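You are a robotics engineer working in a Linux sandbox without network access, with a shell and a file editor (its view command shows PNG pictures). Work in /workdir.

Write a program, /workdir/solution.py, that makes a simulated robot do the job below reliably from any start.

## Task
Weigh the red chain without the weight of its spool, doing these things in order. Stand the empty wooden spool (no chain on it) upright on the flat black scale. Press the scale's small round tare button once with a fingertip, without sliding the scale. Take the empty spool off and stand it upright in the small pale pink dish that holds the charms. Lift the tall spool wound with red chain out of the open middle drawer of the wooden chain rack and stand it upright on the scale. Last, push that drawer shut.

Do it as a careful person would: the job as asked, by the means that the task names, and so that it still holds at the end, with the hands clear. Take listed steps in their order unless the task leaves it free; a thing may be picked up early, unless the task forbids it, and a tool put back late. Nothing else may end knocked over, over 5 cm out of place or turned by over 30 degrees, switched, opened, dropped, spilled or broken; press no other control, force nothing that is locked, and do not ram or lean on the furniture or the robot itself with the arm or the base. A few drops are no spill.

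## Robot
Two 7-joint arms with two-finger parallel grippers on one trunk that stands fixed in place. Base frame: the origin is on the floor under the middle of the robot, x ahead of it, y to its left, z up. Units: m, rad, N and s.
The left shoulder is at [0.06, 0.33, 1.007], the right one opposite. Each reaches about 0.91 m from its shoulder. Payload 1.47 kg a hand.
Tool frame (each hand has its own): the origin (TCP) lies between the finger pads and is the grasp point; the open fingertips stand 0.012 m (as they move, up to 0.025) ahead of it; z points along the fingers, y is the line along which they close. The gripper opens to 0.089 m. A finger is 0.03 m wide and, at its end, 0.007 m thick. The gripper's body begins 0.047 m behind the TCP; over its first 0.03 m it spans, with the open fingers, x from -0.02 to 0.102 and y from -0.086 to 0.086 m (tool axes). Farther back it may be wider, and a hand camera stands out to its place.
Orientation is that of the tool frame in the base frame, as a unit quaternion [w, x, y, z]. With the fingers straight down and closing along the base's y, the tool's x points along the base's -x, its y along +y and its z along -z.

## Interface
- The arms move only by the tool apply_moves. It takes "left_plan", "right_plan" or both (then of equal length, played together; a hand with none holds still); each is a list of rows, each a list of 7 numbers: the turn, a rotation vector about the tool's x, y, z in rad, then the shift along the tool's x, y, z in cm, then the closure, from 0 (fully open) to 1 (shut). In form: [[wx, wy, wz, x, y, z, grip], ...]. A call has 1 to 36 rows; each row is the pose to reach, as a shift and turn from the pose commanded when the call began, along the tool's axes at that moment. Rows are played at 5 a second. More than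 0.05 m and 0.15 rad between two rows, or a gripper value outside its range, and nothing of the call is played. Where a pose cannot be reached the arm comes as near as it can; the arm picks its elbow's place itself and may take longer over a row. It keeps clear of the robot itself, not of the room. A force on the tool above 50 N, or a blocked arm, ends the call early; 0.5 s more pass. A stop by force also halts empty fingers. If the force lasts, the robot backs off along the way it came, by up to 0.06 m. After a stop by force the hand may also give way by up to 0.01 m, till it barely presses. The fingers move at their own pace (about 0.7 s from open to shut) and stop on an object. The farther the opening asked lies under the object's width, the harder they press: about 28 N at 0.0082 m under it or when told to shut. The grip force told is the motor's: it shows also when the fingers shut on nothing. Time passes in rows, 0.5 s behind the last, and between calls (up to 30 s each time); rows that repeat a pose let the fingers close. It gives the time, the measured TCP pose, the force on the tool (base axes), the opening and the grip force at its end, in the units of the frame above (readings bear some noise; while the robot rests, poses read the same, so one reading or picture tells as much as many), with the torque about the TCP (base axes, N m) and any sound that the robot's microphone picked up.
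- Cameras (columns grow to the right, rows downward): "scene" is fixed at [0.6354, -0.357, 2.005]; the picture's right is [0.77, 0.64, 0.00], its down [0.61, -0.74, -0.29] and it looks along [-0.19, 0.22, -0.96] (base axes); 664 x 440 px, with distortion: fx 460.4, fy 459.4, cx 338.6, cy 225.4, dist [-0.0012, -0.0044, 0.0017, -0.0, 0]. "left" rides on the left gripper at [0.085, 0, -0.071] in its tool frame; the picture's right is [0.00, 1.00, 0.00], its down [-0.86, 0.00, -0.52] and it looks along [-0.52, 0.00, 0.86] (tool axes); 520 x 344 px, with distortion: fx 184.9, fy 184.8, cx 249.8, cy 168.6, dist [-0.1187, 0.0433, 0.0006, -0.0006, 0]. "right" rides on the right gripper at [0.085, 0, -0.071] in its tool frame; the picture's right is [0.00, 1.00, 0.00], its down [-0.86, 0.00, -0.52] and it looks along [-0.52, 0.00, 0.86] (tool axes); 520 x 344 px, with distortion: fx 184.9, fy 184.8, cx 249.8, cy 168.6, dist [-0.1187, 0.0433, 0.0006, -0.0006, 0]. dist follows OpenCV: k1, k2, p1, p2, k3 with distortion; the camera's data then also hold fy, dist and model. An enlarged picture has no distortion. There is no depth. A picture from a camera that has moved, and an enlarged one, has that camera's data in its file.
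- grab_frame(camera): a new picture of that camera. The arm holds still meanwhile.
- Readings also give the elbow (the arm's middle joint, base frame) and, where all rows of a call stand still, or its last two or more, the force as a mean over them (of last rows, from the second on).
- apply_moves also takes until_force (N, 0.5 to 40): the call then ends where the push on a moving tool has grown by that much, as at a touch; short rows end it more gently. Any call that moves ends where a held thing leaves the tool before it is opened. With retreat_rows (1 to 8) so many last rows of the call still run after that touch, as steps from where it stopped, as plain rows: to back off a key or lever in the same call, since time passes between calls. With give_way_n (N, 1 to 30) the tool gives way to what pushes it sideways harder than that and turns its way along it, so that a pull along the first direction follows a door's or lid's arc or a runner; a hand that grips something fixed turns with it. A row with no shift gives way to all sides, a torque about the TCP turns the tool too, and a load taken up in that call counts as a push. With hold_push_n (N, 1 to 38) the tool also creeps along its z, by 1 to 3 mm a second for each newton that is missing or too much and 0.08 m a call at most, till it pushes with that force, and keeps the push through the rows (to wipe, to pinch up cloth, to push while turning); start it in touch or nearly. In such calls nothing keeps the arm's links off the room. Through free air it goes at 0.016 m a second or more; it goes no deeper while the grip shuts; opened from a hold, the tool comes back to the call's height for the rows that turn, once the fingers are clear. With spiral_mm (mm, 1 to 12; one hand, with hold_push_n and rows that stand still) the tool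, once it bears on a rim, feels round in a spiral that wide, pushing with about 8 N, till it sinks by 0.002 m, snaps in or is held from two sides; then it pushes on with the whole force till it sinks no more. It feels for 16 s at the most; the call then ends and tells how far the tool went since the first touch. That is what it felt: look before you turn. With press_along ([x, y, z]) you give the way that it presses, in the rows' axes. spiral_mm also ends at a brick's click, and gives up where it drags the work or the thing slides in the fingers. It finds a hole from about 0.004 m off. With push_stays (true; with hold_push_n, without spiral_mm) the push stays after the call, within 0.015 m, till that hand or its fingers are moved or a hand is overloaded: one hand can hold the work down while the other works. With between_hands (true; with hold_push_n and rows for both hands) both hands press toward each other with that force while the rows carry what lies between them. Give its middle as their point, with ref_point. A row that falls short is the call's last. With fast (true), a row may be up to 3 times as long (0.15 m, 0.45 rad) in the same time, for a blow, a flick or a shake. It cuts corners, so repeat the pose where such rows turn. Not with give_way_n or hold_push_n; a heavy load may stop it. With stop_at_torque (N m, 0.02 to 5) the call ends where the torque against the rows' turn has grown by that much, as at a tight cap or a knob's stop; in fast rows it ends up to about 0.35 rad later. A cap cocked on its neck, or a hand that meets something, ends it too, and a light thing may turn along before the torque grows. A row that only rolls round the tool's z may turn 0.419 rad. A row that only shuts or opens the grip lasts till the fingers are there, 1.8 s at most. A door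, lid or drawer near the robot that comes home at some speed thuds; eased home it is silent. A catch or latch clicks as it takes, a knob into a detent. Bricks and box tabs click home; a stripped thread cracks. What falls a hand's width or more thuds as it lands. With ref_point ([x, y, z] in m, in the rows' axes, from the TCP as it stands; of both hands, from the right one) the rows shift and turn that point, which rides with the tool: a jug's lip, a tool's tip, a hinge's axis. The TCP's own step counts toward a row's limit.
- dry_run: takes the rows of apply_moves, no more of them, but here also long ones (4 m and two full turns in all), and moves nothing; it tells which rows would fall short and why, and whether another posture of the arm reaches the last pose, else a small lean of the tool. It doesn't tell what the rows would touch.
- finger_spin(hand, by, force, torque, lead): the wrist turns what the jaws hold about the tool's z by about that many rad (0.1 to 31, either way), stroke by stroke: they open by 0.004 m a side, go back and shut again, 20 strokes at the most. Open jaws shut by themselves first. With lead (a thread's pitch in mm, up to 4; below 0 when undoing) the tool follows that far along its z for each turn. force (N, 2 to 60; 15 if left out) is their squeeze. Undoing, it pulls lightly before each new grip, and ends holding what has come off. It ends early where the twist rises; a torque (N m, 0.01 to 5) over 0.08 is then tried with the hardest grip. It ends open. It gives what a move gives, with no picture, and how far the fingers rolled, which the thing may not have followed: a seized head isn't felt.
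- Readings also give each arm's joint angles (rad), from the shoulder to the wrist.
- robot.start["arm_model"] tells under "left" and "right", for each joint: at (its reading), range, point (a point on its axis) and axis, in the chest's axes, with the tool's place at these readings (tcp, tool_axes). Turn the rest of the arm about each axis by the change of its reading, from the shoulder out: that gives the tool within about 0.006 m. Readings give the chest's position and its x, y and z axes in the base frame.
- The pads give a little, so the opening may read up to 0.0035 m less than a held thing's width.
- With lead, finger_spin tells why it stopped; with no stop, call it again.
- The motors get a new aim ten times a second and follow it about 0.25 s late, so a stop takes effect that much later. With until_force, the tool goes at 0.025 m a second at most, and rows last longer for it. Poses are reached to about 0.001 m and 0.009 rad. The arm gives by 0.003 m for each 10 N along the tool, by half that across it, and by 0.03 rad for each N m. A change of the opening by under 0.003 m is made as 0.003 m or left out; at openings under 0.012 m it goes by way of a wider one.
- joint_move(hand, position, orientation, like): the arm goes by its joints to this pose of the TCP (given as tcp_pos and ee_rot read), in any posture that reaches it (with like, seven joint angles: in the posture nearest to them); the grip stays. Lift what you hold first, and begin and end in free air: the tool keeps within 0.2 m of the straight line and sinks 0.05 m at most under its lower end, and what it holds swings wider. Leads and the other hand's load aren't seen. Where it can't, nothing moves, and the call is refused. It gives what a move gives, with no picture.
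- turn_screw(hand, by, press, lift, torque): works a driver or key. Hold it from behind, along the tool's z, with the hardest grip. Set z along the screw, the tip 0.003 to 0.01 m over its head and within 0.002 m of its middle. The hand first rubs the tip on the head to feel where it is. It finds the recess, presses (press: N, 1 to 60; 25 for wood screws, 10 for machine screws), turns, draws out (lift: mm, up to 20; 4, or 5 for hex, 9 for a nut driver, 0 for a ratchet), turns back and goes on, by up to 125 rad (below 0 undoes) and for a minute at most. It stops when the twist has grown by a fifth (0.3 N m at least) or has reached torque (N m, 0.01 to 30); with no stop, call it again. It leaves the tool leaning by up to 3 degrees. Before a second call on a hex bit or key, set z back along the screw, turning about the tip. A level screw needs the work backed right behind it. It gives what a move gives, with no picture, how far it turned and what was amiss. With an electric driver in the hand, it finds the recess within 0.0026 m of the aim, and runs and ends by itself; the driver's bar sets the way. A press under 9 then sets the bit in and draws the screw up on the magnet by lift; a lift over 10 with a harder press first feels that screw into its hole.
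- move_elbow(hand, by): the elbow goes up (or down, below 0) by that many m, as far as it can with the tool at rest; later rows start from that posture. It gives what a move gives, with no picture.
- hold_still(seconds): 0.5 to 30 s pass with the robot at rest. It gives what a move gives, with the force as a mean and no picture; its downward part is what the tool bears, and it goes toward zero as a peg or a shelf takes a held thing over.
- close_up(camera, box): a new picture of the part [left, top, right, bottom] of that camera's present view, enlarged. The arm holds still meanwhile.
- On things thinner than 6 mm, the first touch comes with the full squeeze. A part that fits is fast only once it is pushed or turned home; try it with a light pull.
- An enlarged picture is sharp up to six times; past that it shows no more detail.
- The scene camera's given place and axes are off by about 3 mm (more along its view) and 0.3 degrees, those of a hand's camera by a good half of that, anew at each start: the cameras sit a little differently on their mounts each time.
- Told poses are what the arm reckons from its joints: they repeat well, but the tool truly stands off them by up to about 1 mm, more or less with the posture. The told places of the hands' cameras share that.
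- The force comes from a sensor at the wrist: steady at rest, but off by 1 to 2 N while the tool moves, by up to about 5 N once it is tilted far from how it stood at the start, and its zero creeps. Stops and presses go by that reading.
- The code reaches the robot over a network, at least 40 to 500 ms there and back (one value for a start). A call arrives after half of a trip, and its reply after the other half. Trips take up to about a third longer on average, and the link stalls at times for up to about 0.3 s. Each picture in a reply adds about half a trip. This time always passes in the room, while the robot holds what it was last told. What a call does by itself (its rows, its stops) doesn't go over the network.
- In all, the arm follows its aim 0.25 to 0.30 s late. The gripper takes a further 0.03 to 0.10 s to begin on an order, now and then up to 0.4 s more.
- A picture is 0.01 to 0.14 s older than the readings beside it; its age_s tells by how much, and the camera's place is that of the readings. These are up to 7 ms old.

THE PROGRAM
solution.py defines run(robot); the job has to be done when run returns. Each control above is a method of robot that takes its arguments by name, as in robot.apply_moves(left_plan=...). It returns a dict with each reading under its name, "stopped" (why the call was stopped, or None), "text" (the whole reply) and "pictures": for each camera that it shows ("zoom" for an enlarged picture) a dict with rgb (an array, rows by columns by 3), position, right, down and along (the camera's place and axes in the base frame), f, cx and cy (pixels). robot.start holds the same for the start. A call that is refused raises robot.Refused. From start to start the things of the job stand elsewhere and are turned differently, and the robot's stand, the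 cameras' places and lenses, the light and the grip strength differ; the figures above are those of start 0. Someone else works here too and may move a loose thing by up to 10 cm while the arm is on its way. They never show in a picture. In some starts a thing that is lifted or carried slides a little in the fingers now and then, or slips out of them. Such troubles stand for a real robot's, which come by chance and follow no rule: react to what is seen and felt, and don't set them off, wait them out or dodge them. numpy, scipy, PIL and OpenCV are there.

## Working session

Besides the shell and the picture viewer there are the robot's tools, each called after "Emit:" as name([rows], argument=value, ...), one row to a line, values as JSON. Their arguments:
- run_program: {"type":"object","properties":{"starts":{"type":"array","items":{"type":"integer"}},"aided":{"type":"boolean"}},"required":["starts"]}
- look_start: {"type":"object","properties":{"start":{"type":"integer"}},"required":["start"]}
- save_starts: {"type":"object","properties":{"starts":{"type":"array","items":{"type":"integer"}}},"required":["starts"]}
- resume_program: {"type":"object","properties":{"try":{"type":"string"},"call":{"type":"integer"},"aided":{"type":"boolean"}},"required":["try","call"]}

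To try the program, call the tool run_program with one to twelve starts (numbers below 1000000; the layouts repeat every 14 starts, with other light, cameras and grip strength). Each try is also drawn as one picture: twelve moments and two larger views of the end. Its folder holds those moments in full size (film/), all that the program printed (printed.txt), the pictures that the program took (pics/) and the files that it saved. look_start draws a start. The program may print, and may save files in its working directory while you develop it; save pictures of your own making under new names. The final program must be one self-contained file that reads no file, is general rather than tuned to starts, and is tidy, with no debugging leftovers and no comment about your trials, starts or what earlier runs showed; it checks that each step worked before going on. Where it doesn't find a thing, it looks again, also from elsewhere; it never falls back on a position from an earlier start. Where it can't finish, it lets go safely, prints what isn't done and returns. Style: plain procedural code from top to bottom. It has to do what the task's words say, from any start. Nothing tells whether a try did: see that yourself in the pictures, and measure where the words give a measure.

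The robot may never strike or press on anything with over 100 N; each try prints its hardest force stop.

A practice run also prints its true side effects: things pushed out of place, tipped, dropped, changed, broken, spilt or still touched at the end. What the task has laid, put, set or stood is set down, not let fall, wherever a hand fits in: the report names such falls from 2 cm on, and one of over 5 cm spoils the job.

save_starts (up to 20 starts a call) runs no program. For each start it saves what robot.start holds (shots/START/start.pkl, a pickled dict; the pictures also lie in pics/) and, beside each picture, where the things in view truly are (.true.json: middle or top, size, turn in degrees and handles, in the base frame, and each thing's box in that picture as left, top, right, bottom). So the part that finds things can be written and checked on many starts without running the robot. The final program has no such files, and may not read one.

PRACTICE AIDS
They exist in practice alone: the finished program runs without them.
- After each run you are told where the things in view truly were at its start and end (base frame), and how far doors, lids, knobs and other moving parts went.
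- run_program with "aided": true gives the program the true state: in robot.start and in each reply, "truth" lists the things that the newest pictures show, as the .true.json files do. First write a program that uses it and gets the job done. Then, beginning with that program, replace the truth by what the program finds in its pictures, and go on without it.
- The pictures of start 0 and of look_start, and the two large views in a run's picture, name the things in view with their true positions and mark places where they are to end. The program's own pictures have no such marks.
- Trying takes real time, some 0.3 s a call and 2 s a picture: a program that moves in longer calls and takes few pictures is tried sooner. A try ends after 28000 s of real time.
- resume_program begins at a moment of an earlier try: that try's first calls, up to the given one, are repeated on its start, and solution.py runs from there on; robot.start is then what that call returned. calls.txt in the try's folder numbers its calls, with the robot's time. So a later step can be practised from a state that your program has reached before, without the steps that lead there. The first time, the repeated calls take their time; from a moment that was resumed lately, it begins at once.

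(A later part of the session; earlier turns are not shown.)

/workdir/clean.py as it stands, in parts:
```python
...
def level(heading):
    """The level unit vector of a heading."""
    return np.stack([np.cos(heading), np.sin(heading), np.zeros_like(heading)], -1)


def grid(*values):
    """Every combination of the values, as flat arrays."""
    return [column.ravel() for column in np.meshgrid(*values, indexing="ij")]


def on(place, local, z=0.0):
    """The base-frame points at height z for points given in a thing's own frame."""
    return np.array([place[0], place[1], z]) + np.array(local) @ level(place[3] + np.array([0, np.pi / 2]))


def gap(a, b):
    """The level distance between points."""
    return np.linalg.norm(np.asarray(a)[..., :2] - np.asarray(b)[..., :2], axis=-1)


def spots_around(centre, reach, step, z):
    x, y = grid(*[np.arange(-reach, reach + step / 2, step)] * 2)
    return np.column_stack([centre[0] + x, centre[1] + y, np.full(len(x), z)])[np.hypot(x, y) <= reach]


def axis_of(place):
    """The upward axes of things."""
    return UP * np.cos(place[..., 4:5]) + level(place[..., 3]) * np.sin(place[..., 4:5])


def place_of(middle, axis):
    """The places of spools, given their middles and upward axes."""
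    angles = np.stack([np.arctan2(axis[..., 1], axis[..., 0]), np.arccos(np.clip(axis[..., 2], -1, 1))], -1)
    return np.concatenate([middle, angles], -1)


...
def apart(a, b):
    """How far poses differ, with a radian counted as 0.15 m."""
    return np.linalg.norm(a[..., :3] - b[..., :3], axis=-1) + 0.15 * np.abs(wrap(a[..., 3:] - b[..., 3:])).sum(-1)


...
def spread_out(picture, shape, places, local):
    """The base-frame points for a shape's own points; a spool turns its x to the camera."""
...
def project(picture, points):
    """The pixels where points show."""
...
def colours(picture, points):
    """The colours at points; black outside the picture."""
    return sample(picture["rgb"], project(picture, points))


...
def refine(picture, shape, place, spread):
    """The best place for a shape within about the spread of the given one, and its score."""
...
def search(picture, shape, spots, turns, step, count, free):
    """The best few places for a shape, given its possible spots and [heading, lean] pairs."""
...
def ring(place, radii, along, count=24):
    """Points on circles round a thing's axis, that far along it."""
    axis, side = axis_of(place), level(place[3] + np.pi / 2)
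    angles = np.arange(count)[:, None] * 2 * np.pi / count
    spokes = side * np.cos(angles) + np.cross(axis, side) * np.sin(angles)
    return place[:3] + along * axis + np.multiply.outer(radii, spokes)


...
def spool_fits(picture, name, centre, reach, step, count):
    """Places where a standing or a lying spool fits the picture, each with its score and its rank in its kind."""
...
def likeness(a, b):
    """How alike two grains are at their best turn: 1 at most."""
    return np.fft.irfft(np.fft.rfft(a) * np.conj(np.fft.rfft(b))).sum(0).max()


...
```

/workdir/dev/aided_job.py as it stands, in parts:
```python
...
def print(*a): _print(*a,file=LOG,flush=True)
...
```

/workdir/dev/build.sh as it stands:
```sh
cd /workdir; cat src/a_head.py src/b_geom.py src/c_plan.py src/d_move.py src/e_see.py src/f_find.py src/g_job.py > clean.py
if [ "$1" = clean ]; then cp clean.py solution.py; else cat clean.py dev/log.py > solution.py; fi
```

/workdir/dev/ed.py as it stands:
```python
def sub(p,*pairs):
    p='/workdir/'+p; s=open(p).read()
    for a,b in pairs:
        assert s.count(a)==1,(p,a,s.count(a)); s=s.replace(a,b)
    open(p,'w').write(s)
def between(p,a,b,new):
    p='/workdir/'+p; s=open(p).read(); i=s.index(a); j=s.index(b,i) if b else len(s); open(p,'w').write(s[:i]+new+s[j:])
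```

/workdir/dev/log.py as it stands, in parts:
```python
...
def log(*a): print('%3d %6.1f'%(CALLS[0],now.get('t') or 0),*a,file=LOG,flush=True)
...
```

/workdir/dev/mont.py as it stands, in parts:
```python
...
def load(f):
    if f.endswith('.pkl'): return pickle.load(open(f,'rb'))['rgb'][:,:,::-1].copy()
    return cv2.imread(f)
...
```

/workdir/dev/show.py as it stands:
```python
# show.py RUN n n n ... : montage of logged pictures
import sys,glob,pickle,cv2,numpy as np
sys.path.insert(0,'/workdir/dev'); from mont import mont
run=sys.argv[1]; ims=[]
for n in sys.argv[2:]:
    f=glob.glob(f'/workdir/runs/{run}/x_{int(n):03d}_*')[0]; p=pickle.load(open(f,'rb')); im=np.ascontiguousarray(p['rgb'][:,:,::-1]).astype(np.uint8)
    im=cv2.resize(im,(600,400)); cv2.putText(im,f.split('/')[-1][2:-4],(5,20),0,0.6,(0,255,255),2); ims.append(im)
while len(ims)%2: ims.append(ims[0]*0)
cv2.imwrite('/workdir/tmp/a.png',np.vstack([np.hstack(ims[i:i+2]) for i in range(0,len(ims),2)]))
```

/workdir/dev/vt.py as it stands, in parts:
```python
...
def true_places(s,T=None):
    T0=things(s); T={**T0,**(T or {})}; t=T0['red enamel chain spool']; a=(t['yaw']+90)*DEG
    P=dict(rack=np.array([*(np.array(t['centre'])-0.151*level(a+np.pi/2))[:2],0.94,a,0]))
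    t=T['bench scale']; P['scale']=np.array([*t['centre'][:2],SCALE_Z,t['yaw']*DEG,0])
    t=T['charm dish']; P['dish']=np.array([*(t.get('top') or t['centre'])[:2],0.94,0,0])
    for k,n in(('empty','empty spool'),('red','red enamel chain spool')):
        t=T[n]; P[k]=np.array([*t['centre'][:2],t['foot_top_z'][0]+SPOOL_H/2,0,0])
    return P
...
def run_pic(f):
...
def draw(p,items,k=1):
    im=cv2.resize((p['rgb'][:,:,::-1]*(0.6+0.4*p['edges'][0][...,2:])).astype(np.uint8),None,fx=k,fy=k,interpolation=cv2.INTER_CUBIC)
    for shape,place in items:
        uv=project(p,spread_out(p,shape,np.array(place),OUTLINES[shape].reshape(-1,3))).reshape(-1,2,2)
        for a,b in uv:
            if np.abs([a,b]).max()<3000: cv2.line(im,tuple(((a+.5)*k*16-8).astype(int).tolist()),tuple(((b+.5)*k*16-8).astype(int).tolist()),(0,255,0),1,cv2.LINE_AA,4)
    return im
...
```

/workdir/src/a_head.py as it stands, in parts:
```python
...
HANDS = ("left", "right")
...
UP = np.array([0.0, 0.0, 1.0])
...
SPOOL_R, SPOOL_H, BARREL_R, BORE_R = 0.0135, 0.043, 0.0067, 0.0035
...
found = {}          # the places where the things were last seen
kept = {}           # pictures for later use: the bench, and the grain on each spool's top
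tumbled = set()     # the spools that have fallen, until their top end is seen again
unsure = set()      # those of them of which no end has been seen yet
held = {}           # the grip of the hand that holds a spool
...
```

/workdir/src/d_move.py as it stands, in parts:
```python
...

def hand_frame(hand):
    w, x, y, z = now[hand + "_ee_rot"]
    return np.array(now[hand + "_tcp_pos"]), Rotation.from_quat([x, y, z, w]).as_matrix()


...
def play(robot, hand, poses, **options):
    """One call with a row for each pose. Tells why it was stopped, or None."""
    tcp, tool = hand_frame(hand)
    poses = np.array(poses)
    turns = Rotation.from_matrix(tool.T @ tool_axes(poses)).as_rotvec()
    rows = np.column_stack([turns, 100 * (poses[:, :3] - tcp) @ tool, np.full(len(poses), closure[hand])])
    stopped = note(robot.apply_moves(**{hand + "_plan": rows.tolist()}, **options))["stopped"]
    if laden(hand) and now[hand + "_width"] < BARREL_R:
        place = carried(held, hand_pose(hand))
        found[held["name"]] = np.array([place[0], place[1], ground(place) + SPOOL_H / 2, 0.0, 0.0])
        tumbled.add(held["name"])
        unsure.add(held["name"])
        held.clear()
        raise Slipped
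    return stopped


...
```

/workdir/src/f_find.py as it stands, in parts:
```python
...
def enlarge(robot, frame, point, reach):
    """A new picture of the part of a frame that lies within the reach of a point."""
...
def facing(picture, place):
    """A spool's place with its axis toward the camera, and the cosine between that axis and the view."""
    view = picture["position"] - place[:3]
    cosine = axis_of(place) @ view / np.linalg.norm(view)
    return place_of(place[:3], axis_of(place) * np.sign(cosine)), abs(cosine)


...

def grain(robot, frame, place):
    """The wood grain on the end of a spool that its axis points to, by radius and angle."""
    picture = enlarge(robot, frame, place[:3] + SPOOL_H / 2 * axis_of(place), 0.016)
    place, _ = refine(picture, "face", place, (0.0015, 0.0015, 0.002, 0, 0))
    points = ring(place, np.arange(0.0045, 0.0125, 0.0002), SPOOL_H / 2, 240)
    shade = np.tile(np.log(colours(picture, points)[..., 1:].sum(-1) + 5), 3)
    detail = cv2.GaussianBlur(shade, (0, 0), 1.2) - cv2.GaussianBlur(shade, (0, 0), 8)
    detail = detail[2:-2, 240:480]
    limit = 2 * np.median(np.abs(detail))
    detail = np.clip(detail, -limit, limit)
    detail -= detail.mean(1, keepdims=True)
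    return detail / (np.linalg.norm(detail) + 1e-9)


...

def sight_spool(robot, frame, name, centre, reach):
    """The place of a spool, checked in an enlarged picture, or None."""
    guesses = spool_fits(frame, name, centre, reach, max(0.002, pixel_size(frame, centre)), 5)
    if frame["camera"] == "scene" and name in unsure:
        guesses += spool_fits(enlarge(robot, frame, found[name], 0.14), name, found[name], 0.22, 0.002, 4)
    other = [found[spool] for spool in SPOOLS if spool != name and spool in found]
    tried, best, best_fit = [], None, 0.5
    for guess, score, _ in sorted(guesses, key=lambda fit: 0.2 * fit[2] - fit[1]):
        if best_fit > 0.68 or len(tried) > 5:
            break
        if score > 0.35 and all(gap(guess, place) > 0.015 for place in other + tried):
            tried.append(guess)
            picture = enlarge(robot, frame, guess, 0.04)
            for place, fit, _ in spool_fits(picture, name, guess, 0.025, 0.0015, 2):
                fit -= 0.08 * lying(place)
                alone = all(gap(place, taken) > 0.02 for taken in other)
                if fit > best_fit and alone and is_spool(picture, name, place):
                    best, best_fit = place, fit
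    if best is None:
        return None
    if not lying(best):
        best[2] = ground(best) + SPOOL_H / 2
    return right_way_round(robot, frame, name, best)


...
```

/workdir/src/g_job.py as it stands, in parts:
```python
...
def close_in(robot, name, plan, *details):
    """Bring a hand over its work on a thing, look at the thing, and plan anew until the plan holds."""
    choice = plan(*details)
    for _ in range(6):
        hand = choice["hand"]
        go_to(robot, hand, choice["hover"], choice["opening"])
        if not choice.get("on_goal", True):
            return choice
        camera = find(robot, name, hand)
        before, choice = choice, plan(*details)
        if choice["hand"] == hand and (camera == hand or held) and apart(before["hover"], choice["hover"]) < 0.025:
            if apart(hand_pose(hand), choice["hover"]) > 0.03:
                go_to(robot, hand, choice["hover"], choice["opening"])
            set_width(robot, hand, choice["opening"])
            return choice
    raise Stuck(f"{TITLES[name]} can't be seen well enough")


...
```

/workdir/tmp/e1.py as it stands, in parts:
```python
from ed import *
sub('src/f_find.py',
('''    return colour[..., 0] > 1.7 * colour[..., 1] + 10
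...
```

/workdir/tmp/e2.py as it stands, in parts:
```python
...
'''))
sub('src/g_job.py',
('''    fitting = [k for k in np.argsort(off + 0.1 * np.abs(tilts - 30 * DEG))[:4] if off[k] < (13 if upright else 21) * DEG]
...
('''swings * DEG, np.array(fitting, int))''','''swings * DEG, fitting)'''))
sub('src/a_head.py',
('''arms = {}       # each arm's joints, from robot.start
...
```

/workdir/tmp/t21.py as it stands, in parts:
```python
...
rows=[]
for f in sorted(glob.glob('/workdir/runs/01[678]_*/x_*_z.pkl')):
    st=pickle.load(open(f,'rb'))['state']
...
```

View /workdir/tmp/a.png

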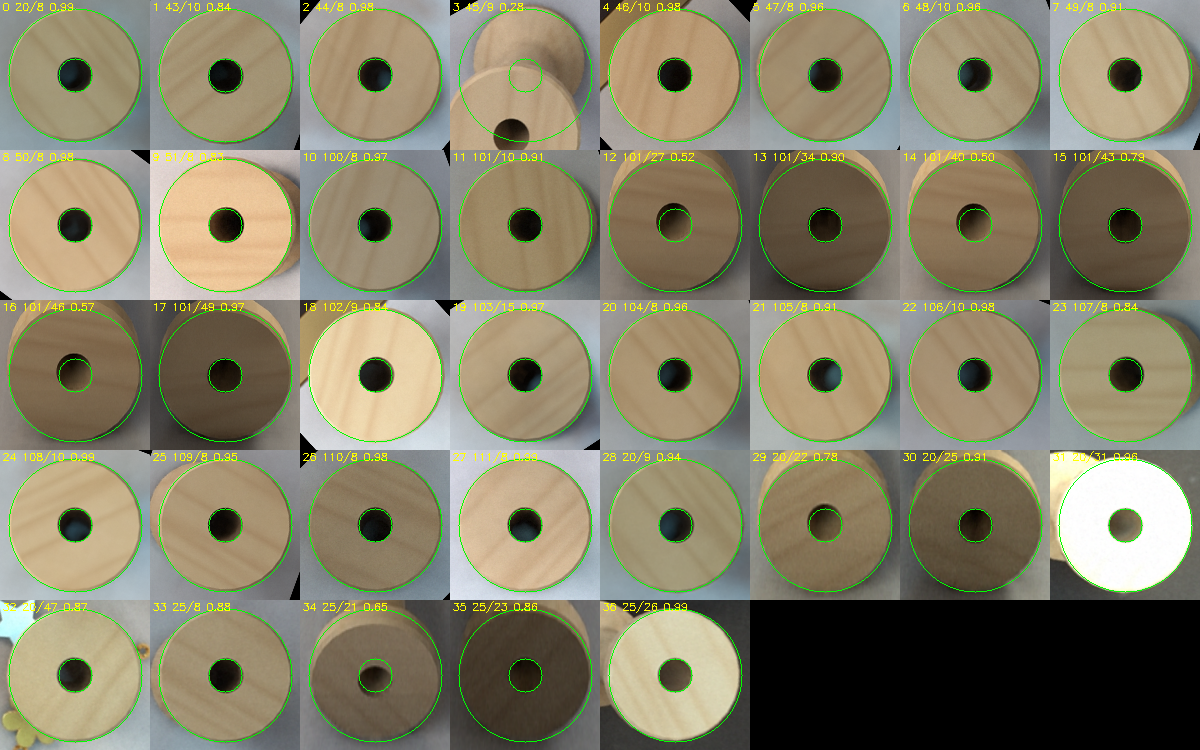

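```bash
cd /workdir && cat > tmp/t24.py <<'E'
exec(open('/workdir/dev/vt.py').read())
out=pickle.load(open('/workdir/tmp/t23.pkl','rb'))
def gr(picture,place,s1,s2,r0=0.0048,r1=0.0118):
    points = ring(place, np.arange(r0, r1, 0.0002), SPOOL_H / 2, 240)
    shade = np.tile(np.log(colours(picture, points)[..., 1:].sum(-1) + 5), 3)
    detail = cv2.GaussianBlur(shade, (0, 0), s1) - cv2.GaussianBlur(shade, (0, 0), s2)
    detail = detail[:, 240:480]
    limit = 2 * np.median(np.abs(detail))
    detail = np.clip(detail, -limit, limit)
    detail -= detail.mean(1, keepdims=True)
    return detail / (np.linalg.norm(detail) + 1e-9)
fit=[refine(p,'face',pl,(0.0015,0.0015,0.002,0,0))[0] for run,n,pl,e,p in out]
bottom=[13,15,17,29,34]; skip=[3,31]
refs=[0,1,2,4,5,6,7,8,9,10,11,18,19,20,21,22,23,24,25,26,27]
for s1,s2,sh in((1.2,8,0),(1.2,8,1),(2,8,1),(2,6,1),(1.5,5,1),(3,10,1)):
    R=[gr(out[i][4],fit[i],s1,s2) for i in refs]; res=[]
    for i in [12,14,16,30,35,32,36,28,33,9,23]+bottom:
        q=fit[i]; offs=[np.zeros(3)] if not sh else [np.zeros(3)]+list((ring(q,[0.0005,0.001,0.0015],0,8)-q[:3]).reshape(-1,3))
        G=[gr(out[i][4],q+np.append(o,(0,0)),s1,s2) for o in offs]
        l=np.array([max(likeness(r,g) for g in G) for r,k in zip(R,refs) if k!=i])
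        res.append((l.min(),np.median(l),l.max()))
    print(s1,s2,sh); print(np.array(res).T.round(2))
E
OMP_NUM_THREADS=1 python3 tmp/t24.py; sed -n 1,30p runs/018_start45/log.txt | cut -c1-150
```

```text
1.2 8 0
[[0.16 0.24 0.19 0.21 0.7  0.2  0.83 0.66 0.8  0.81 0.89 0.21 0.19 0.21 0.24 0.12]
 [0.33 0.44 0.39 0.23 0.72 0.23 0.89 0.87 0.9  0.92 0.94 0.27 0.25 0.25 0.46 0.14]
 [0.41 0.52 0.46 0.26 0.74 0.26 0.92 0.9  0.92 0.94 0.96 0.35 0.33 0.35 0.54 0.18]]
1.2 8 1
[[0.78 0.78 0.79 0.26 0.7  0.27 0.85 0.88 0.88 0.89 0.9  0.26 0.26 0.26 0.72 0.19]
 [0.82 0.82 0.83 0.28 0.72 0.29 0.9  0.92 0.9  0.92 0.94 0.29 0.28 0.28 0.74 0.21]
 [0.88 0.91 0.9  0.31 0.74 0.31 0.92 0.95 0.92 0.95 0.96 0.35 0.33 0.35 0.82 0.26]]
2 8 1
[[0.8  0.8  0.81 0.31 0.77 0.29 0.88 0.89 0.91 0.91 0.92 0.27 0.27 0.28 0.76 0.21]
 [0.85 0.85 0.86 0.33 0.79 0.32 0.92 0.93 0.94 0.94 0.95 0.3  0.3  0.3  0.79 0.24]
 [0.9  0.93 0.93 0.37 0.81 0.35 0.93 0.96 0.95 0.97 0.96 0.37 0.35 0.37 0.86 0.29]]
2 6 1
[[0.79 0.78 0.79 0.25 0.73 0.28 0.87 0.89 0.9  0.9  0.92 0.28 0.27 0.27 0.73 0.2 ]
 [0.82 0.81 0.83 0.28 0.75 0.3  0.92 0.93 0.92 0.93 0.95 0.3  0.29 0.29 0.75 0.23]
 [0.88 0.91 0.91 0.31 0.77 0.32 0.93 0.95 0.94 0.97 0.96 0.36 0.35 0.37 0.84 0.27]]
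1.5 5 1
[[0.73 0.73 0.74 0.2  0.64 0.24 0.82 0.88 0.86 0.87 0.88 0.26 0.25 0.25 0.66 0.17]
 [0.78 0.76 0.77 0.21 0.67 0.26 0.88 0.91 0.88 0.91 0.92 0.28 0.27 0.27 0.68 0.2 ]
 [0.84 0.88 0.87 0.24 0.69 0.28 0.91 0.94 0.91 0.94 0.95 0.34 0.32 0.34 0.78 0.23]]
3 10 1
[[0.81 0.81 0.83 0.36 0.81 0.29 0.88 0.88 0.91 0.92 0.92 0.28 0.28 0.31 0.8  0.25]
 [0.88 0.89 0.89 0.38 0.85 0.36 0.92 0.94 0.95 0.95 0.95 0.32 0.32 0.34 0.86 0.29]
 [0.93 0.94 0.94 0.45 0.87 0.39 0.94 0.96 0.96 0.97 0.97 0.36 0.35 0.36 0.9  0.32]]
  2    0.0       fit scene 1 rack 0.73 0.48 0.39
  2    0.0 sight_rack [] [0.59  0.2   0.94  0.005 0.   ] 1.0s
  3    0.0       fit scene 2 scale 0.92 0.62 0.44
  3    0.0 SEE scene scale True pics 2-2 [0.605 0.041 0.958 1.408 0.   ]   err [-7.  2.  9.] tilt 0 age 0
  4    0.0       fit scene 3 dish 0.52 0.43 0.42
  4    0.0 SEE scene dish True pics 3-3 [ 0.854 -0.152  0.94   0.     0.   ]   err [-3.  4. -4.] tilt None age 0
  6    0.0       fit scene 5 face 0.60 0.60
  6    0.0       fit scene 5 profile 0.23 0.22
  7    0.0       fit scene 6 face 0.96 0.96
  7    0.0       fit scene 6 profile 0.22 0.20
  7    0.0 SEE scene empty True pics 4-6 [ 0.492 -0.336  0.961  0.     0.   ]   err [-5. -0. -1.] tilt 0 age 0
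  7    0.0 plan_grip ['empty', 'scale'] ('right', array([ 0.493, -0.336,  0.982,  0.509,  0.524]), 0.048, np.float64(2.13)) 0.8s
  7    0.0 plan_route ['left'] True 0.5s
  8    7.9    move l 12 [ 0.274  0.301  1.288 -1.763  0.221] miss 1.5 F [-0.7 -0.8  0. ] w 0.0889   
  9   10.7    move l 11 [ 0.253  0.424  1.285 -0.501  0.395] miss 0.5 F [0.7 0.2 0.5] w 0.0889   
 10   13.5    move l 11 [0.281 0.485 1.247 0.607 0.439] miss 1.6 F [0.7 0.9 0.3] w 0.0889   
 11   15.1 plan_route ['right'] True 0.4s
 12   18.7    move r 13 [ 0.378 -0.225  1.149  1.711  0.293] miss 0.7 F [0.1 0.  0.1] w 0.0476   
 13   21.7    move r 12 [ 0.468 -0.35   1.042  0.51   0.528] miss 2.0 F [0.3 0.3 0.3] w 0.0476   
 15   21.7       fit right 8 face 0.89 0.39
 15   21.7       fit right 8 profile 0.26 0.21
 16   21.7 SEE right empty True pics 7-9 [ 0.563 -0.347  0.961  0.     0.   ] shift 71  err [-11.   3.  -1.] tilt 0 age 22
 16   21.7 plan_grip ['empty', 'scale'] ('right', array([ 0.563, -0.347,  0.982, -0.034,  0.349]), 0.048, np.float64(1.54)) 0.6s
 16   21.7 plan_route ['right'] True 0.5s
 17   25.4    move r 8 [ 0.533 -0.346  1.042 -0.038  0.35 ] miss 1.7 F [ 0.8 -0.2  0.1] w 0.0476   
 19   25.4       fit right 11 face 0.94 0.19
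 19   25.4       fit right 11 profile 0.24 0.23
 19   25.4 SEE right empty True pics 10-11 [ 0.574 -0.349  0.961  0.     0.   ] shift 11  err [-0.  1. -1.] tilt 0 age 25
 19   25.4 plan_grip ['empty', 'scale'] ('right', array([ 0.574, -0.349,  0.982, -0.037,  0.349]), 0.048, np.float64(1.45)) 0.6s
 20   29.4    move r 7 [ 0.574 -0.349  1.005 -0.038  0.35 ] miss 1.1 F [ 0.3 -0.4  0. ] w 0.0476   
```

```bash
cd /workdir && cat > tmp/t25.py <<'E'
exec(open('/workdir/dev/vt.py').read())
def L(run,n):
    p,P=run_pic(glob.glob(f'/workdir/runs/{run}/x_{n:03d}_*')[0]); found.clear(); found.update(p['state']['found']); return p,P
ims=[]
for n in (7,8,9,10):
    p,P=L('018_start45',n); print(n,P['empty'],p['position'],p['state']['t'])
    fits=spool_fits(p,'empty',np.array([0.563,-0.347,0.961,0,0]),0.025,0.0015,2); print(fits[:2])
    ims.append(cv2.resize(draw(p,[('face',fits[0][0]),('face',P['empty'])],2),(600,400)))
cv2.imwrite('/workdir/tmp/a.png',np.vstack([np.hstack(ims[:2]),np.hstack(ims[2:])]))
E
OMP_NUM_THREADS=1 python3 tmp/t25.py
```

```text
7 [ 0.562 -0.348  0.961  0.     0.   ] [ 0.5   -0.331  1.145] 21.7
[(array([ 0.562, -0.346,  0.961,  0.   ,  0.   ]), np.float32(0.7730473), 0), (array([ 0.552, -0.341,  0.962,  0.   ,  0.   ]), np.float32(0.33685446), 1)]
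8 [ 0.566 -0.349  0.961  0.     0.   ] [ 0.5   -0.331  1.145] 21.7
[(array([ 0.563, -0.347,  0.963,  0.   ,  0.   ]), np.float32(0.9247451), 0), (array([ 0.553, -0.345,  0.962,  0.   ,  0.   ]), np.float32(0.3924544), 1)]
9 [ 0.574 -0.35   0.961  0.     0.   ] [ 0.5   -0.331  1.145] 21.7
[(array([ 0.573, -0.349,  0.963,  0.   ,  0.   ]), np.float32(0.9140218), 0), (array([ 0.562, -0.346,  0.96 ,  0.   ,  0.   ]), np.float32(0.26365542), 1)]
10 [ 0.574 -0.35   0.961  0.     0.   ] [ 0.588 -0.348  1.137] 25.4
[(array([ 0.574, -0.348,  0.96 ,  0.   ,  0.   ]), np.float32(0.82868683), 0), (array([ 0.574, -0.348,  0.961,  0.   ,  0.   ]), np.float32(0.8268872), 1)]
```

View /workdir/tmp/a.png

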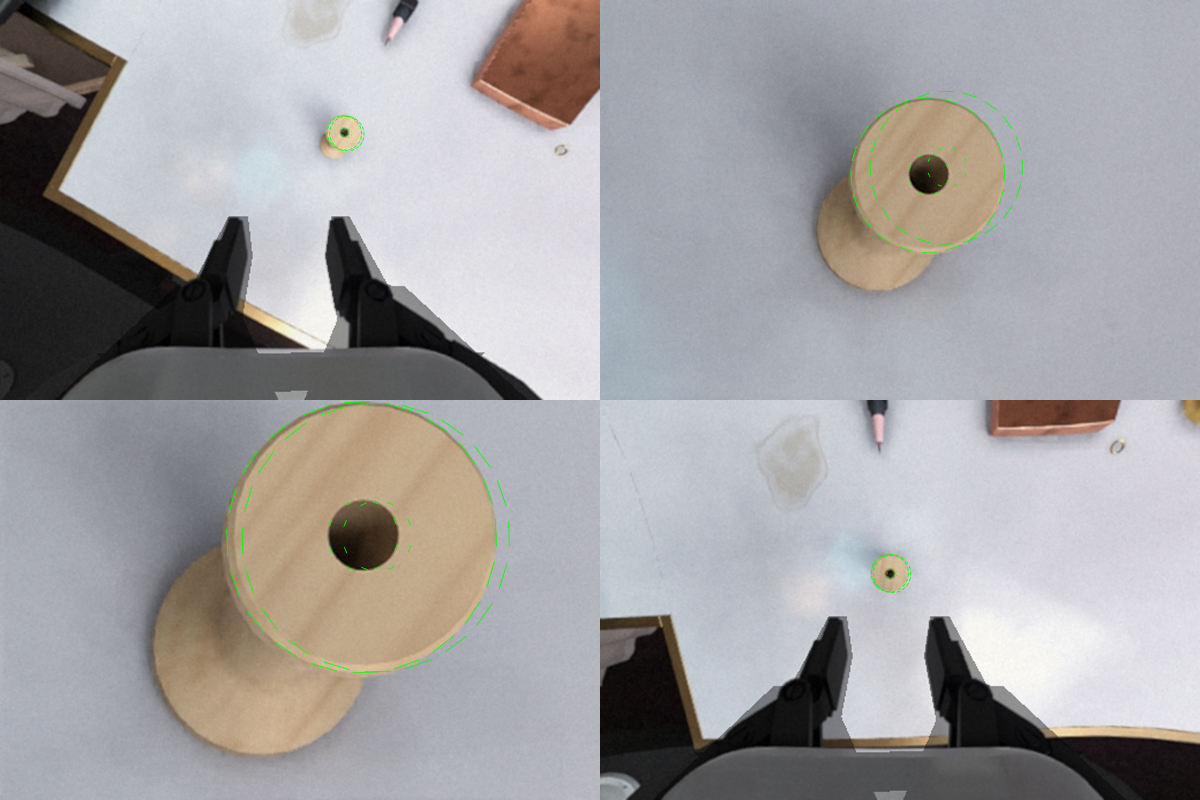

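```bash
cd /workdir && cat > tmp/e3.py <<'E'
from ed import *
between('src/f_find.py','def grain(','def sight_spool(','''def grains(robot, frame, place):
    """The wood grain, by radius and angle, on the end of a spool that its axis points to.

    It is taken round the end's middle first, then round points a little beside that.
    """
    picture = enlarge(robot, frame, place[:3] + SPOOL_H / 2 * axis_of(place), 0.016)
    place, _ = refine(picture, "face", place, (0.0015, 0.0015, 0.002, 0, 0))
    points, patterns = ring(place, np.arange(0.0048, 0.0118, 0.0002), SPOOL_H / 2, 240) - place[:3], []
    for middle in [place[:3], *ring(place, [0.0005, 0.001, 0.0015], 0, 8).reshape(-1, 3)]:
        shade = np.tile(np.log(colours(picture, middle + points)[..., 1:].sum(-1) + 5), 3)
        detail = (cv2.GaussianBlur(shade, (0, 0), 2) - cv2.GaussianBlur(shade, (0, 0), 8))[:, 240:480]
        limit = 2 * np.median(np.abs(detail))
        detail = np.clip(detail, -limit, limit)
        detail -= detail.mean(1, keepdims=True)
        patterns.append(detail / (np.linalg.norm(detail) + 1e-9))
    return np.array(patterns)


def likeness(grain, others):
    """How like a grain the best of the others is at its best turn: 1 at most."""
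    return np.fft.irfft(np.fft.rfft(grain) * np.conj(np.fft.rfft(others))).sum(1).max()


def right_way_round(robot, frame, name, place):
    """A spool's place with the axis toward its top end. After a fall, the grain tells the ends apart."""
    last = found.get(name, place)
    agreement = axis_of(place) @ axis_of(last)
    if abs(agreement) < 0.7:
        note_fall(name)
    toward, end_on = facing(frame, place)
    if frame["camera"] in HANDS and end_on > 0.6:
        if name not in kept and (gap(place, last) < 0.006 or name in tumbled):
            kept[name] = grains(robot, frame, toward)[0]
        if name in tumbled:
            unsure.discard(name)
            if likeness(kept[name], grains(robot, frame, toward)) > tumbled[name]:
                del tumbled[name]
                return toward
            if axis_of(toward) @ axis_of(last) > 0:
                tumbled[name] -= 0.04
            return place_of(place[:3], -axis_of(toward))
    return place if name in unsure else place_of(place[:3], axis_of(place) * np.sign(agreement))


''')
sub('src/d_move.py',
('''        tumbled.add(held["name"])
        unsure.add(held["name"])
''','''        note_fall(held["name"])
'''),
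('''def hand_frame(hand):''','''def note_fall(name):
    tumbled[name] = 0.55
    unsure.add(name)


def hand_frame(hand):'''))
sub('src/a_head.py',
('''tumbled = set()     # the spools that have fallen, until their top end is seen again
''','''tumbled = {}        # for spools that have fallen, the likeness of grain by which their top is known again
'''))
sub('src/g_job.py',
('''look at the thing, and plan anew until the plan holds."""''','''and plan anew until the thing is seen where it was before."""'''),
('''    for _ in range(6):
        hand = choice["hand"]''','''    for leeway in np.arange(1, 11) * 0.003:
        hand, expected = choice["hand"], found[name]'''),
('''        if choice["hand"] == hand and (camera == hand or held) and apart(before["hover"], choice["hover"]) < 0.025:
''','''        agrees = gap(expected, found[name]) < leeway and apart(before["hover"], choice["hover"]) < 0.02 + leeway
        if agrees and choice["hand"] == hand and (camera == hand or held):
'''))
E
PYTHONPATH=dev python3 tmp/e3.py && grep -n -A20 "^def close_in" src/g_job.py; grep -n "grain\|tumbled" dev/*.py; for s in 103 105 111; do grep -E "SEE.*(False|shift ([2-9][0-9]|[0-9]{3}))" runs/019_start$s/log.txt; done
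```

```text
217:def close_in(robot, name, plan, *details):
218-    """Bring a hand over its work on a thing, and plan anew until the thing is seen where it was before."""
219-    choice = plan(*details)
220-    for leeway in np.arange(1, 11) * 0.003:
221-        hand, expected = choice["hand"], found[name]
222-        go_to(robot, hand, choice["hover"], choice["opening"])
223-        if not choice.get("on_goal", True):
224-            return choice
225-        camera = find(robot, name, hand)
226-        before, choice = choice, plan(*details)
227-        agrees = gap(expected, found[name]) < leeway and apart(before["hover"], choice["hover"]) < 0.02 + leeway
228-        if agrees and choice["hand"] == hand and (camera == hand or held):
229-            if apart(hand_pose(hand), choice["hover"]) > 0.03:
230-                go_to(robot, hand, choice["hover"], choice["opening"])
231-            set_width(robot, hand, choice["opening"])
232-            return choice
233-    raise Stuck(f"{TITLES[name]} can't be seen well enough")
234-
235-
236-def pick(robot, name, goal):
237-    """Take hold of a spool and lift it clear. Tells whether that worked."""
dev/fake.py:39:        if camera!='scene': g['unsure'].discard(name); g['tumbled'].discard(name)
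 17   24.0 SEE right empty False pics 6-10 [ 0.5   -0.325  0.961  0.     0.   ] shift 0  
 19   24.0 SEE scene empty True pics 11-12 [ 0.589 -0.301  0.961  0.     0.   ] shift 92  
 78  126.5 SEE left red False pics 32-37 [0.592 0.253 1.102 0.    0.   ] shift 0  
 46  100.8 SEE right empty True pics 16-17 [0.827 0.11  0.979 0.    0.   ] shift 82  
 69  122.5 SEE left red True pics 25-29 [0.682 0.047 1.102 0.    0.   ] shift 65  
 72  126.4 SEE left red True pics 30-31 [0.648 0.102 1.102 0.    0.   ] shift 64  
 79  129.6 SEE left red False pics 32-37 [0.648 0.102 1.102 0.    0.   ] shift 0  
```

```bash
cd /workdir && grep -A32 "SEE right dish\|SEE left dish" runs/019_start111/log.txt | tail -34 | cut -c1-140; python3 dev/show.py 019_start111 25 26 28 29 32 33
```

```text
 55  108.0       fit right 19 dish 0.78 0.78 0.78
 55  108.0 SEE right dish True pics 19-19 [ 0.69  -0.409  0.94   0.     0.   ] shift 0  
 57  108.0       fit right 21 face 0.86 0.83
 57  108.0       fit right 21 profile 0.40 0.30
 57  108.0 SEE right empty True pics 20-21 [ 0.69  -0.412  0.967  0.     0.   ] shift 3  
 57  108.0 plan_route ['right'] True 0.6s
 58  112.8    move r 13 [ 0.281 -0.486  1.248 -0.61   0.434] miss 1.7 F [-0.1  0.2 -0.1] w 0.0484   
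 58  112.8 plan_route ['left'] True 0.7s
 59  117.1    move l 15 [0.532 0.116 1.254 0.002 0.732] miss 1.8 F [ 0.2  0.2 -0.1] w 0.0888   
 61  117.1       fit left 23 face 0.88 0.33
 61  117.1       fit left 23 profile 0.27 0.24
 62  117.1 SEE left red True pics 22-24 [0.648 0.102 1.102 0.    0.   ]   
 62  117.1 plan_grip ['red', 'scale'] ('left', array([ 0.65 ,  0.102,  1.131, -0.   ,  0.349]), 0.039, np.float64(1.52)) 1.0s
 63  120.3 plan_route ['left'] True 0.7s
 64  122.5    move l 4 [ 0.531  0.102  1.253 -0.007  0.732] miss 1.7 F [0.2 0.  0. ] w 0.0395   
 66  122.5       fit left 26 face 0.65 0.64
 67  122.5       fit left 27 face 0.62 0.34
 68  122.5       fit left 28 face 0.69 0.26
 69  122.5       fit left 29 face 0.73 0.38
 69  122.5       fit left 29 profile 0.35 0.26
 69  122.5 SEE left red True pics 25-29 [0.682 0.047 1.102 0.    0.   ] shift 65  
 69  122.5 plan_grip ['red', 'scale'] ('left', array([ 0.685,  0.047,  1.131, -0.   ,  0.349]), 0.039, np.float64(2.57)) 0.5s
 69  122.5 plan_route ['left'] True 0.5s
 70  126.4    move l 4 [0.565 0.048 1.253 0.006 0.737] miss 1.7 F [0.2 0.  0.1] w 0.0395   
 72  126.4       fit left 31 face 0.89 0.28
 72  126.4       fit left 31 profile 0.34 0.33
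 72  126.4 SEE left red True pics 30-31 [0.648 0.102 1.102 0.    0.   ] shift 64  
 72  126.4 plan_grip ['red', 'scale'] ('left', array([ 0.651,  0.102,  1.131, -0.   ,  0.349]), 0.039, np.float64(1.52)) 0.5s
 72  126.4 plan_route ['left'] True 0.6s
 73  129.6    move l 4 [ 0.531  0.103  1.254 -0.004  0.732] miss 1.9 F [ 0.2  0.  -0.2] w 0.0395   
 75  129.6       fit left 33 face 0.64 0.64
 76  129.6       fit left 34 face 0.67 0.66
 77  129.6       fit left 35 face 0.71 0.28
 78  129.6       fit left 36 face 0.63 0.32
```

View /workdir/tmp/a.png

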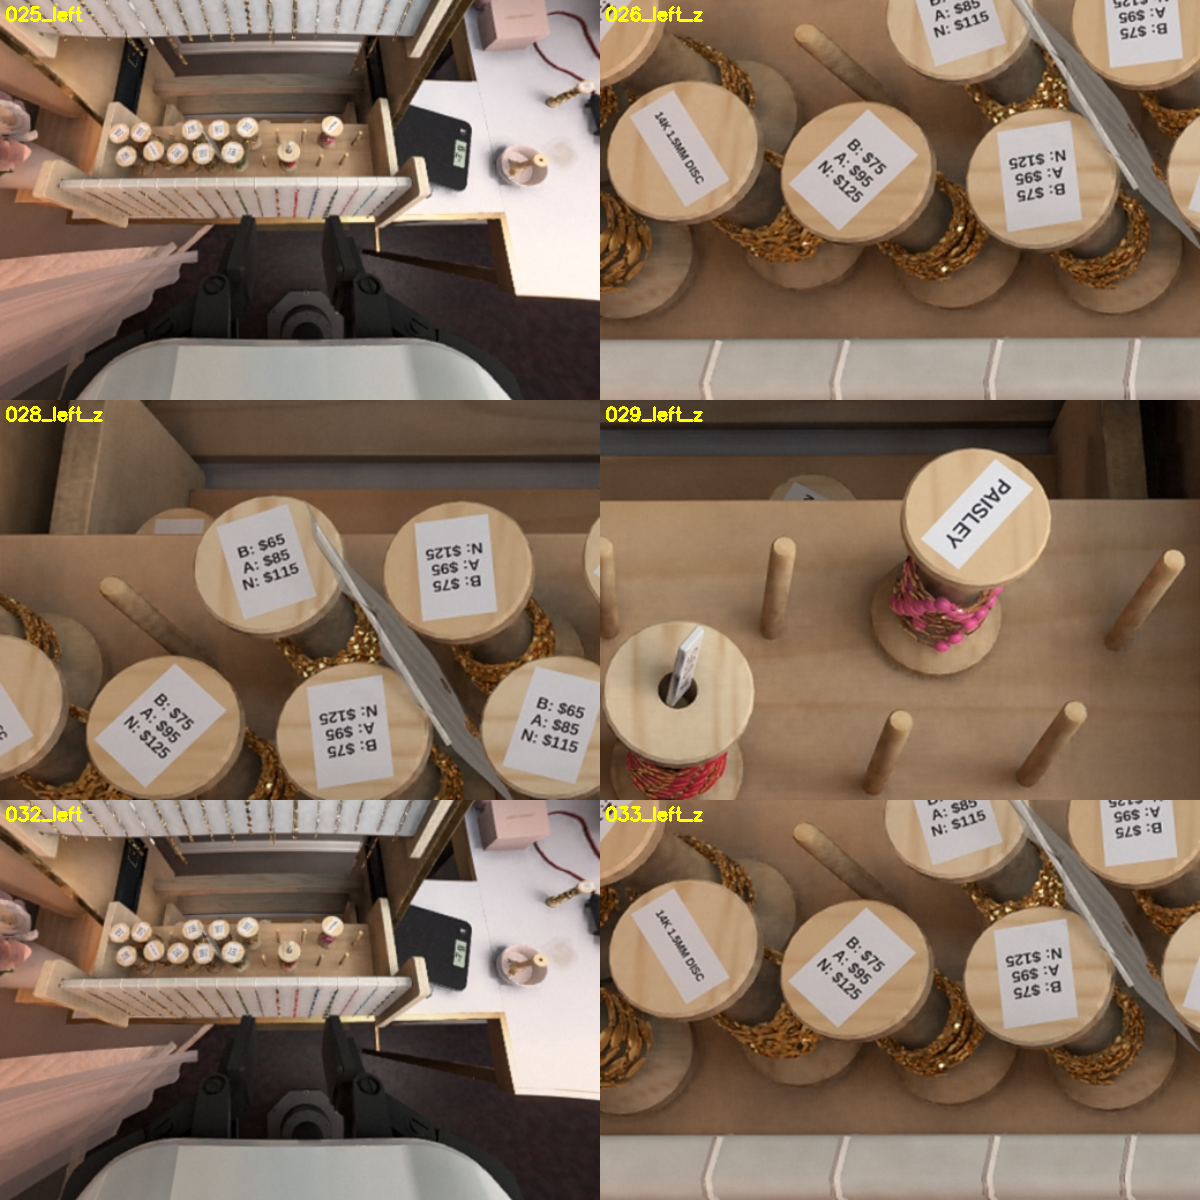

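```bash
cd /workdir && cat > tmp/t26.py <<'E'
exec(open('/workdir/dev/vt.py').read())
rows=[]
angle, along = grid(np.linspace(-0.7, 0.7, 7), np.linspace(-0.013, 0.013, 14))
for f in sorted(glob.glob('/workdir/runs/01[6789]_*/x_*.pkl')):
    st=pickle.load(open(f,'rb'))['state']
    if 'found' not in st or 'empty' not in st['found'] or st['held']: continue
    if gap(st['found']['empty'],st['found']['dish'])>0.03 or ('red' in st['found'] and st['found']['red'][2]<1.05) or '017_start41' in f: continue
    p,P=run_pic(f); found.clear(); found.update(st['found'])
    P=true_places(int(f.split('start')[1].split('/')[0]))
    red=P['red']; pink=np.array([*on(P['rack'],(0.034,0.097),red[2]),0,0])
    for kind,pl in(('red',red),('pink',pink)):
        uv=project(p,pl[:3]+SPOOL_H/2*UP*np.array([[1],[-1]])); h,w=p['rgb'].shape[:2]
        if (uv<5).any() or (uv>np.array([w,h])-5).any(): continue
        big=0.012 if p['camera']=='scene' else 0.004
        pl,s=search(p,'face',spots_around(pl,big,0.002,pl[2]),[(0,0)],0.002,1,(1,1,.5,0,0))[0]
        if s<0.5 or facing(p,pl)[1]<0.8: continue
        b = colours(p, spread_out(p, "profile", pl, 0.008 * level(angle) + np.outer(along, UP)))
        wood = colours(p, ring(pl, [0.006, 0.008, 0.0105], SPOOL_H / 2)).reshape(-1,3)
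        bore = colours(p, ring(pl, [0.0015, 0.0026], SPOOL_H / 2)).sum(-1)
        rows.append(dict(f=f[14:],kind=kind,s=s,cos=facing(p,pl)[1],b=b,wood=wood,bore=bore,zoom=p['softness']>1,cam=p['camera']))
pickle.dump(rows,open('/workdir/tmp/t26.pkl','wb'))
print(len(rows))
E
OMP_NUM_THREADS=1 python3 tmp/t26.py; cat > tmp/t27.py <<'E'
import pickle,numpy as np
np.set_printoptions(precision=2,suppress=True,linewidth=200)
rows=pickle.load(open('/workdir/tmp/t26.pkl','rb'))
for zoom in(True,False):
  for cam in('hand','scene'):
    for kind in('red','pink'):
        R=[r for r in rows if r['zoom']==zoom and r['kind']==kind and (r['cam']=='scene')==(cam=='scene') and r['cos']<0.96]
        if not R: continue
        v=[]
        for r in R:
            b=r['b']+5; w=np.median(r['wood'],0); k=np.argsort(-b[:,0]/b[:,1])[:15]; c=np.median(b[k],0); n=c/w
            v.append((c[0]/c[1],c[2]/c[1],c[2]/c[0],n[0]/n[1],n[2]/n[1],n[2]/n[0],r['s'],*(np.percentile(r['bore'],[10,25])/w.sum())))
        print(zoom,cam,kind,len(R),' R/G B/G B/R nR/G nB/G nB/R s bore10 bore25'); print(np.percentile(v,[0,5,95,100],axis=0))
E
python3 tmp/t27.py
```

```text
349
True hand red 97  R/G B/G B/R nR/G nB/G nB/R s bore10 bore25
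[[1.4  0.88 0.24 1.35 1.05 0.32 0.76 0.1  0.15]
 [2.61 0.91 0.27 2.61 1.07 0.35 0.85 0.12 0.16]
 [3.93 1.25 0.4  3.64 1.45 0.47 0.91 0.18 0.27]
 [5.07 1.37 0.66 4.51 1.6  0.79 0.92 0.22 0.35]]
True hand pink 3  R/G B/G B/R nR/G nB/G nB/R s bore10 bore25
[[2.24 1.3  0.55 1.96 1.62 0.76 0.54 0.38 0.58]
 [2.24 1.31 0.55 1.97 1.62 0.77 0.55 0.38 0.61]
 [2.52 1.4  0.61 2.19 1.77 0.83 0.73 0.53 0.92]
 [2.55 1.4  0.62 2.2  1.78 0.83 0.73 0.54 0.92]]
True scene red 8  R/G B/G B/R nR/G nB/G nB/R s bore10 bore25
[[3.5  1.3  0.34 3.45 1.46 0.42 0.66 0.16 0.25]
 [3.51 1.32 0.35 3.45 1.48 0.42 0.66 0.2  0.34]
 [3.89 1.42 0.39 3.68 1.6  0.44 0.82 0.28 0.56]
 [3.96 1.44 0.39 3.69 1.61 0.45 0.83 0.28 0.56]]
True scene pink 5  R/G B/G B/R nR/G nB/G nB/R s bore10 bore25
[[1.98 1.35 0.57 1.9  1.63 0.77 0.72 0.38 0.69]
 [1.98 1.39 0.61 1.9  1.67 0.81 0.72 0.43 0.71]
 [2.3  1.59 0.79 2.08 1.85 0.95 0.74 0.64 0.85]
 [2.37 1.6  0.79 2.12 1.86 0.96 0.74 0.64 0.86]]
False hand red 114  R/G B/G B/R nR/G nB/G nB/R s bore10 bore25
[[1.54 0.49 0.24 1.51 0.57 0.3  0.79 0.36 0.42]
 [1.75 0.65 0.28 1.74 0.78 0.37 0.84 0.41 0.46]
 [2.76 0.89 0.45 2.51 1.03 0.51 0.89 0.66 0.69]
 [3.42 0.97 0.51 3.06 1.12 0.58 0.92 0.7  0.72]]
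False hand pink 114  R/G B/G B/R nR/G nB/G nB/R s bore10 bore25
[[1.57 0.9  0.41 1.53 1.   0.51 0.62 0.67 0.78]
 [1.69 0.93 0.48 1.66 1.04 0.57 0.63 0.8  0.85]
 [2.09 1.17 0.64 1.93 1.27 0.71 0.69 0.93 0.96]
 [2.26 1.2  0.7  2.15 1.34 0.78 0.71 0.97 1.  ]]
False scene red 4  R/G B/G B/R nR/G nB/G nB/R s bore10 bore25
[[2.08 0.86 0.4  1.96 1.   0.48 0.75 0.58 0.64]
 [2.08 0.88 0.4  1.98 1.01 0.49 0.75 0.59 0.65]
 [2.43 1.   0.47 2.28 1.12 0.52 0.86 0.83 0.85]
 [2.48 1.   0.47 2.32 1.12 0.52 0.87 0.83 0.85]]
False scene pink 4  R/G B/G B/R nR/G nB/G nB/R s bore10 bore25
[[1.47 0.94 0.63 1.37 1.02 0.72 0.68 0.83 0.85]
 [1.47 0.96 0.63 1.38 1.04 0.73 0.68 0.83 0.86]
 [1.7  1.11 0.74 1.6  1.18 0.79 0.71 0.92 0.95]
 [1.73 1.11 0.75 1.62 1.18 0.79 0.71 0.93 0.95]]
```

```bash
cd /workdir && sed -i 's/01\[678\]_/01[6789]_/; s/    p,P=run_pic(f); found.clear(); found.update(st\[.found.\])/    p,P=run_pic(f); found.clear(); found.update(st["found"])\n    if "019_" in f and "red" in found and found["red"][2]<1.05: P["red"]=found["red"]/' tmp/t21.py && OMP_NUM_THREADS=1 python3 tmp/t21.py && cat > tmp/t22.py <<'E'
import pickle,numpy as np
np.set_printoptions(precision=2,suppress=True,linewidth=200)
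rows=[(r[0][14:],r[1],r[3],r[4]) for r in pickle.load(open('/workdir/tmp/t21.pkl','rb'))]
rows+=[(r['f'],r['kind']=='red',r['cos'],r['b']) for r in pickle.load(open('/workdir/tmp/t26.pkl','rb')) if r['zoom']]
def redness(colour):
    red, green, blue = np.moveaxis(colour + 5, -1, 0)
    return red / np.maximum(green, blue) * (green < 1.5 * blue)
for th in(1.7,2.0,2.2,2.4):
    for true in(True,False):
        v=sorted(((redness(r[3])>th).mean(),r[2],r[0]) for r in rows if r[1]==true and r[2]<0.95)
        a=np.array([x[:2] for x in v])
        print(th,true,len(v),a[:10].T if true else a[-10:].T, [x[2] for x in (v[:2] if true else v[-2:])])
E
python3 tmp/t22.py
```

```text
539
1.7 True 213 [[0.05 0.09 0.31 0.31 0.32 0.32 0.32 0.33 0.33 0.33]
 [0.93 0.93 0.93 0.94 0.93 0.93 0.94 0.93 0.95 0.95]] ['018_start45/x_031_left_z.pkl', '019_start103/x_036_left_z.pkl']
1.7 False 292 [[0.09 0.09 0.1  0.1  0.11 0.12 0.17 0.23 0.27 0.29]
 [0.88 0.93 0.88 0.92 0.89 0.88 0.88 0.87 0.87 0.91]] ['019_start111/x_029_left_z.pkl', '017_start36/x_031_left_z.pkl']
2.0 True 213 [[0.04 0.09 0.21 0.22 0.22 0.22 0.23 0.24 0.24 0.24]
 [0.93 0.93 0.93 0.93 0.95 0.95 0.94 0.93 0.93 0.93]] ['018_start45/x_031_left_z.pkl', '019_start103/x_036_left_z.pkl']
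2.0 False 292 [[0.01 0.01 0.02 0.02 0.02 0.03 0.03 0.04 0.04 0.06]
 [0.88 0.93 0.88 0.88 0.92 0.87 0.88 0.87 0.88 0.91]] ['016_start32/x_005_scene_z.pkl', '017_start36/x_031_left_z.pkl']
2.2 True 213 [[0.03 0.09 0.13 0.13 0.17 0.17 0.17 0.17 0.18 0.18]
 [0.93 0.93 0.93 0.93 0.92 0.93 0.93 0.93 0.93 0.93]] ['018_start45/x_031_left_z.pkl', '019_start103/x_036_left_z.pkl']
2.2 False 292 [[0.   0.   0.   0.   0.   0.   0.   0.01 0.02 0.03]
 [0.94 0.94 0.95 0.95 0.95 0.95 0.95 0.87 0.91 0.88]] ['017_start36/x_031_left_z.pkl', '016_start32/x_005_scene_z.pkl']
2.4 True 213 [[0.02 0.04 0.07 0.09 0.1  0.1  0.1  0.1  0.11 0.11]
 [0.93 0.93 0.93 0.92 0.93 0.93 0.93 0.93 0.93 0.93]] ['018_start45/x_031_left_z.pkl', '019_start103/x_036_left_z.pkl']
2.4 False 292 [[0.   0.   0.   0.   0.   0.   0.   0.01 0.01 0.01]
 [0.94 0.94 0.95 0.95 0.95 0.95 0.95 0.87 0.88 0.91]] ['016_start32/x_005_scene_z.pkl', '017_start36/x_031_left_z.pkl']
```

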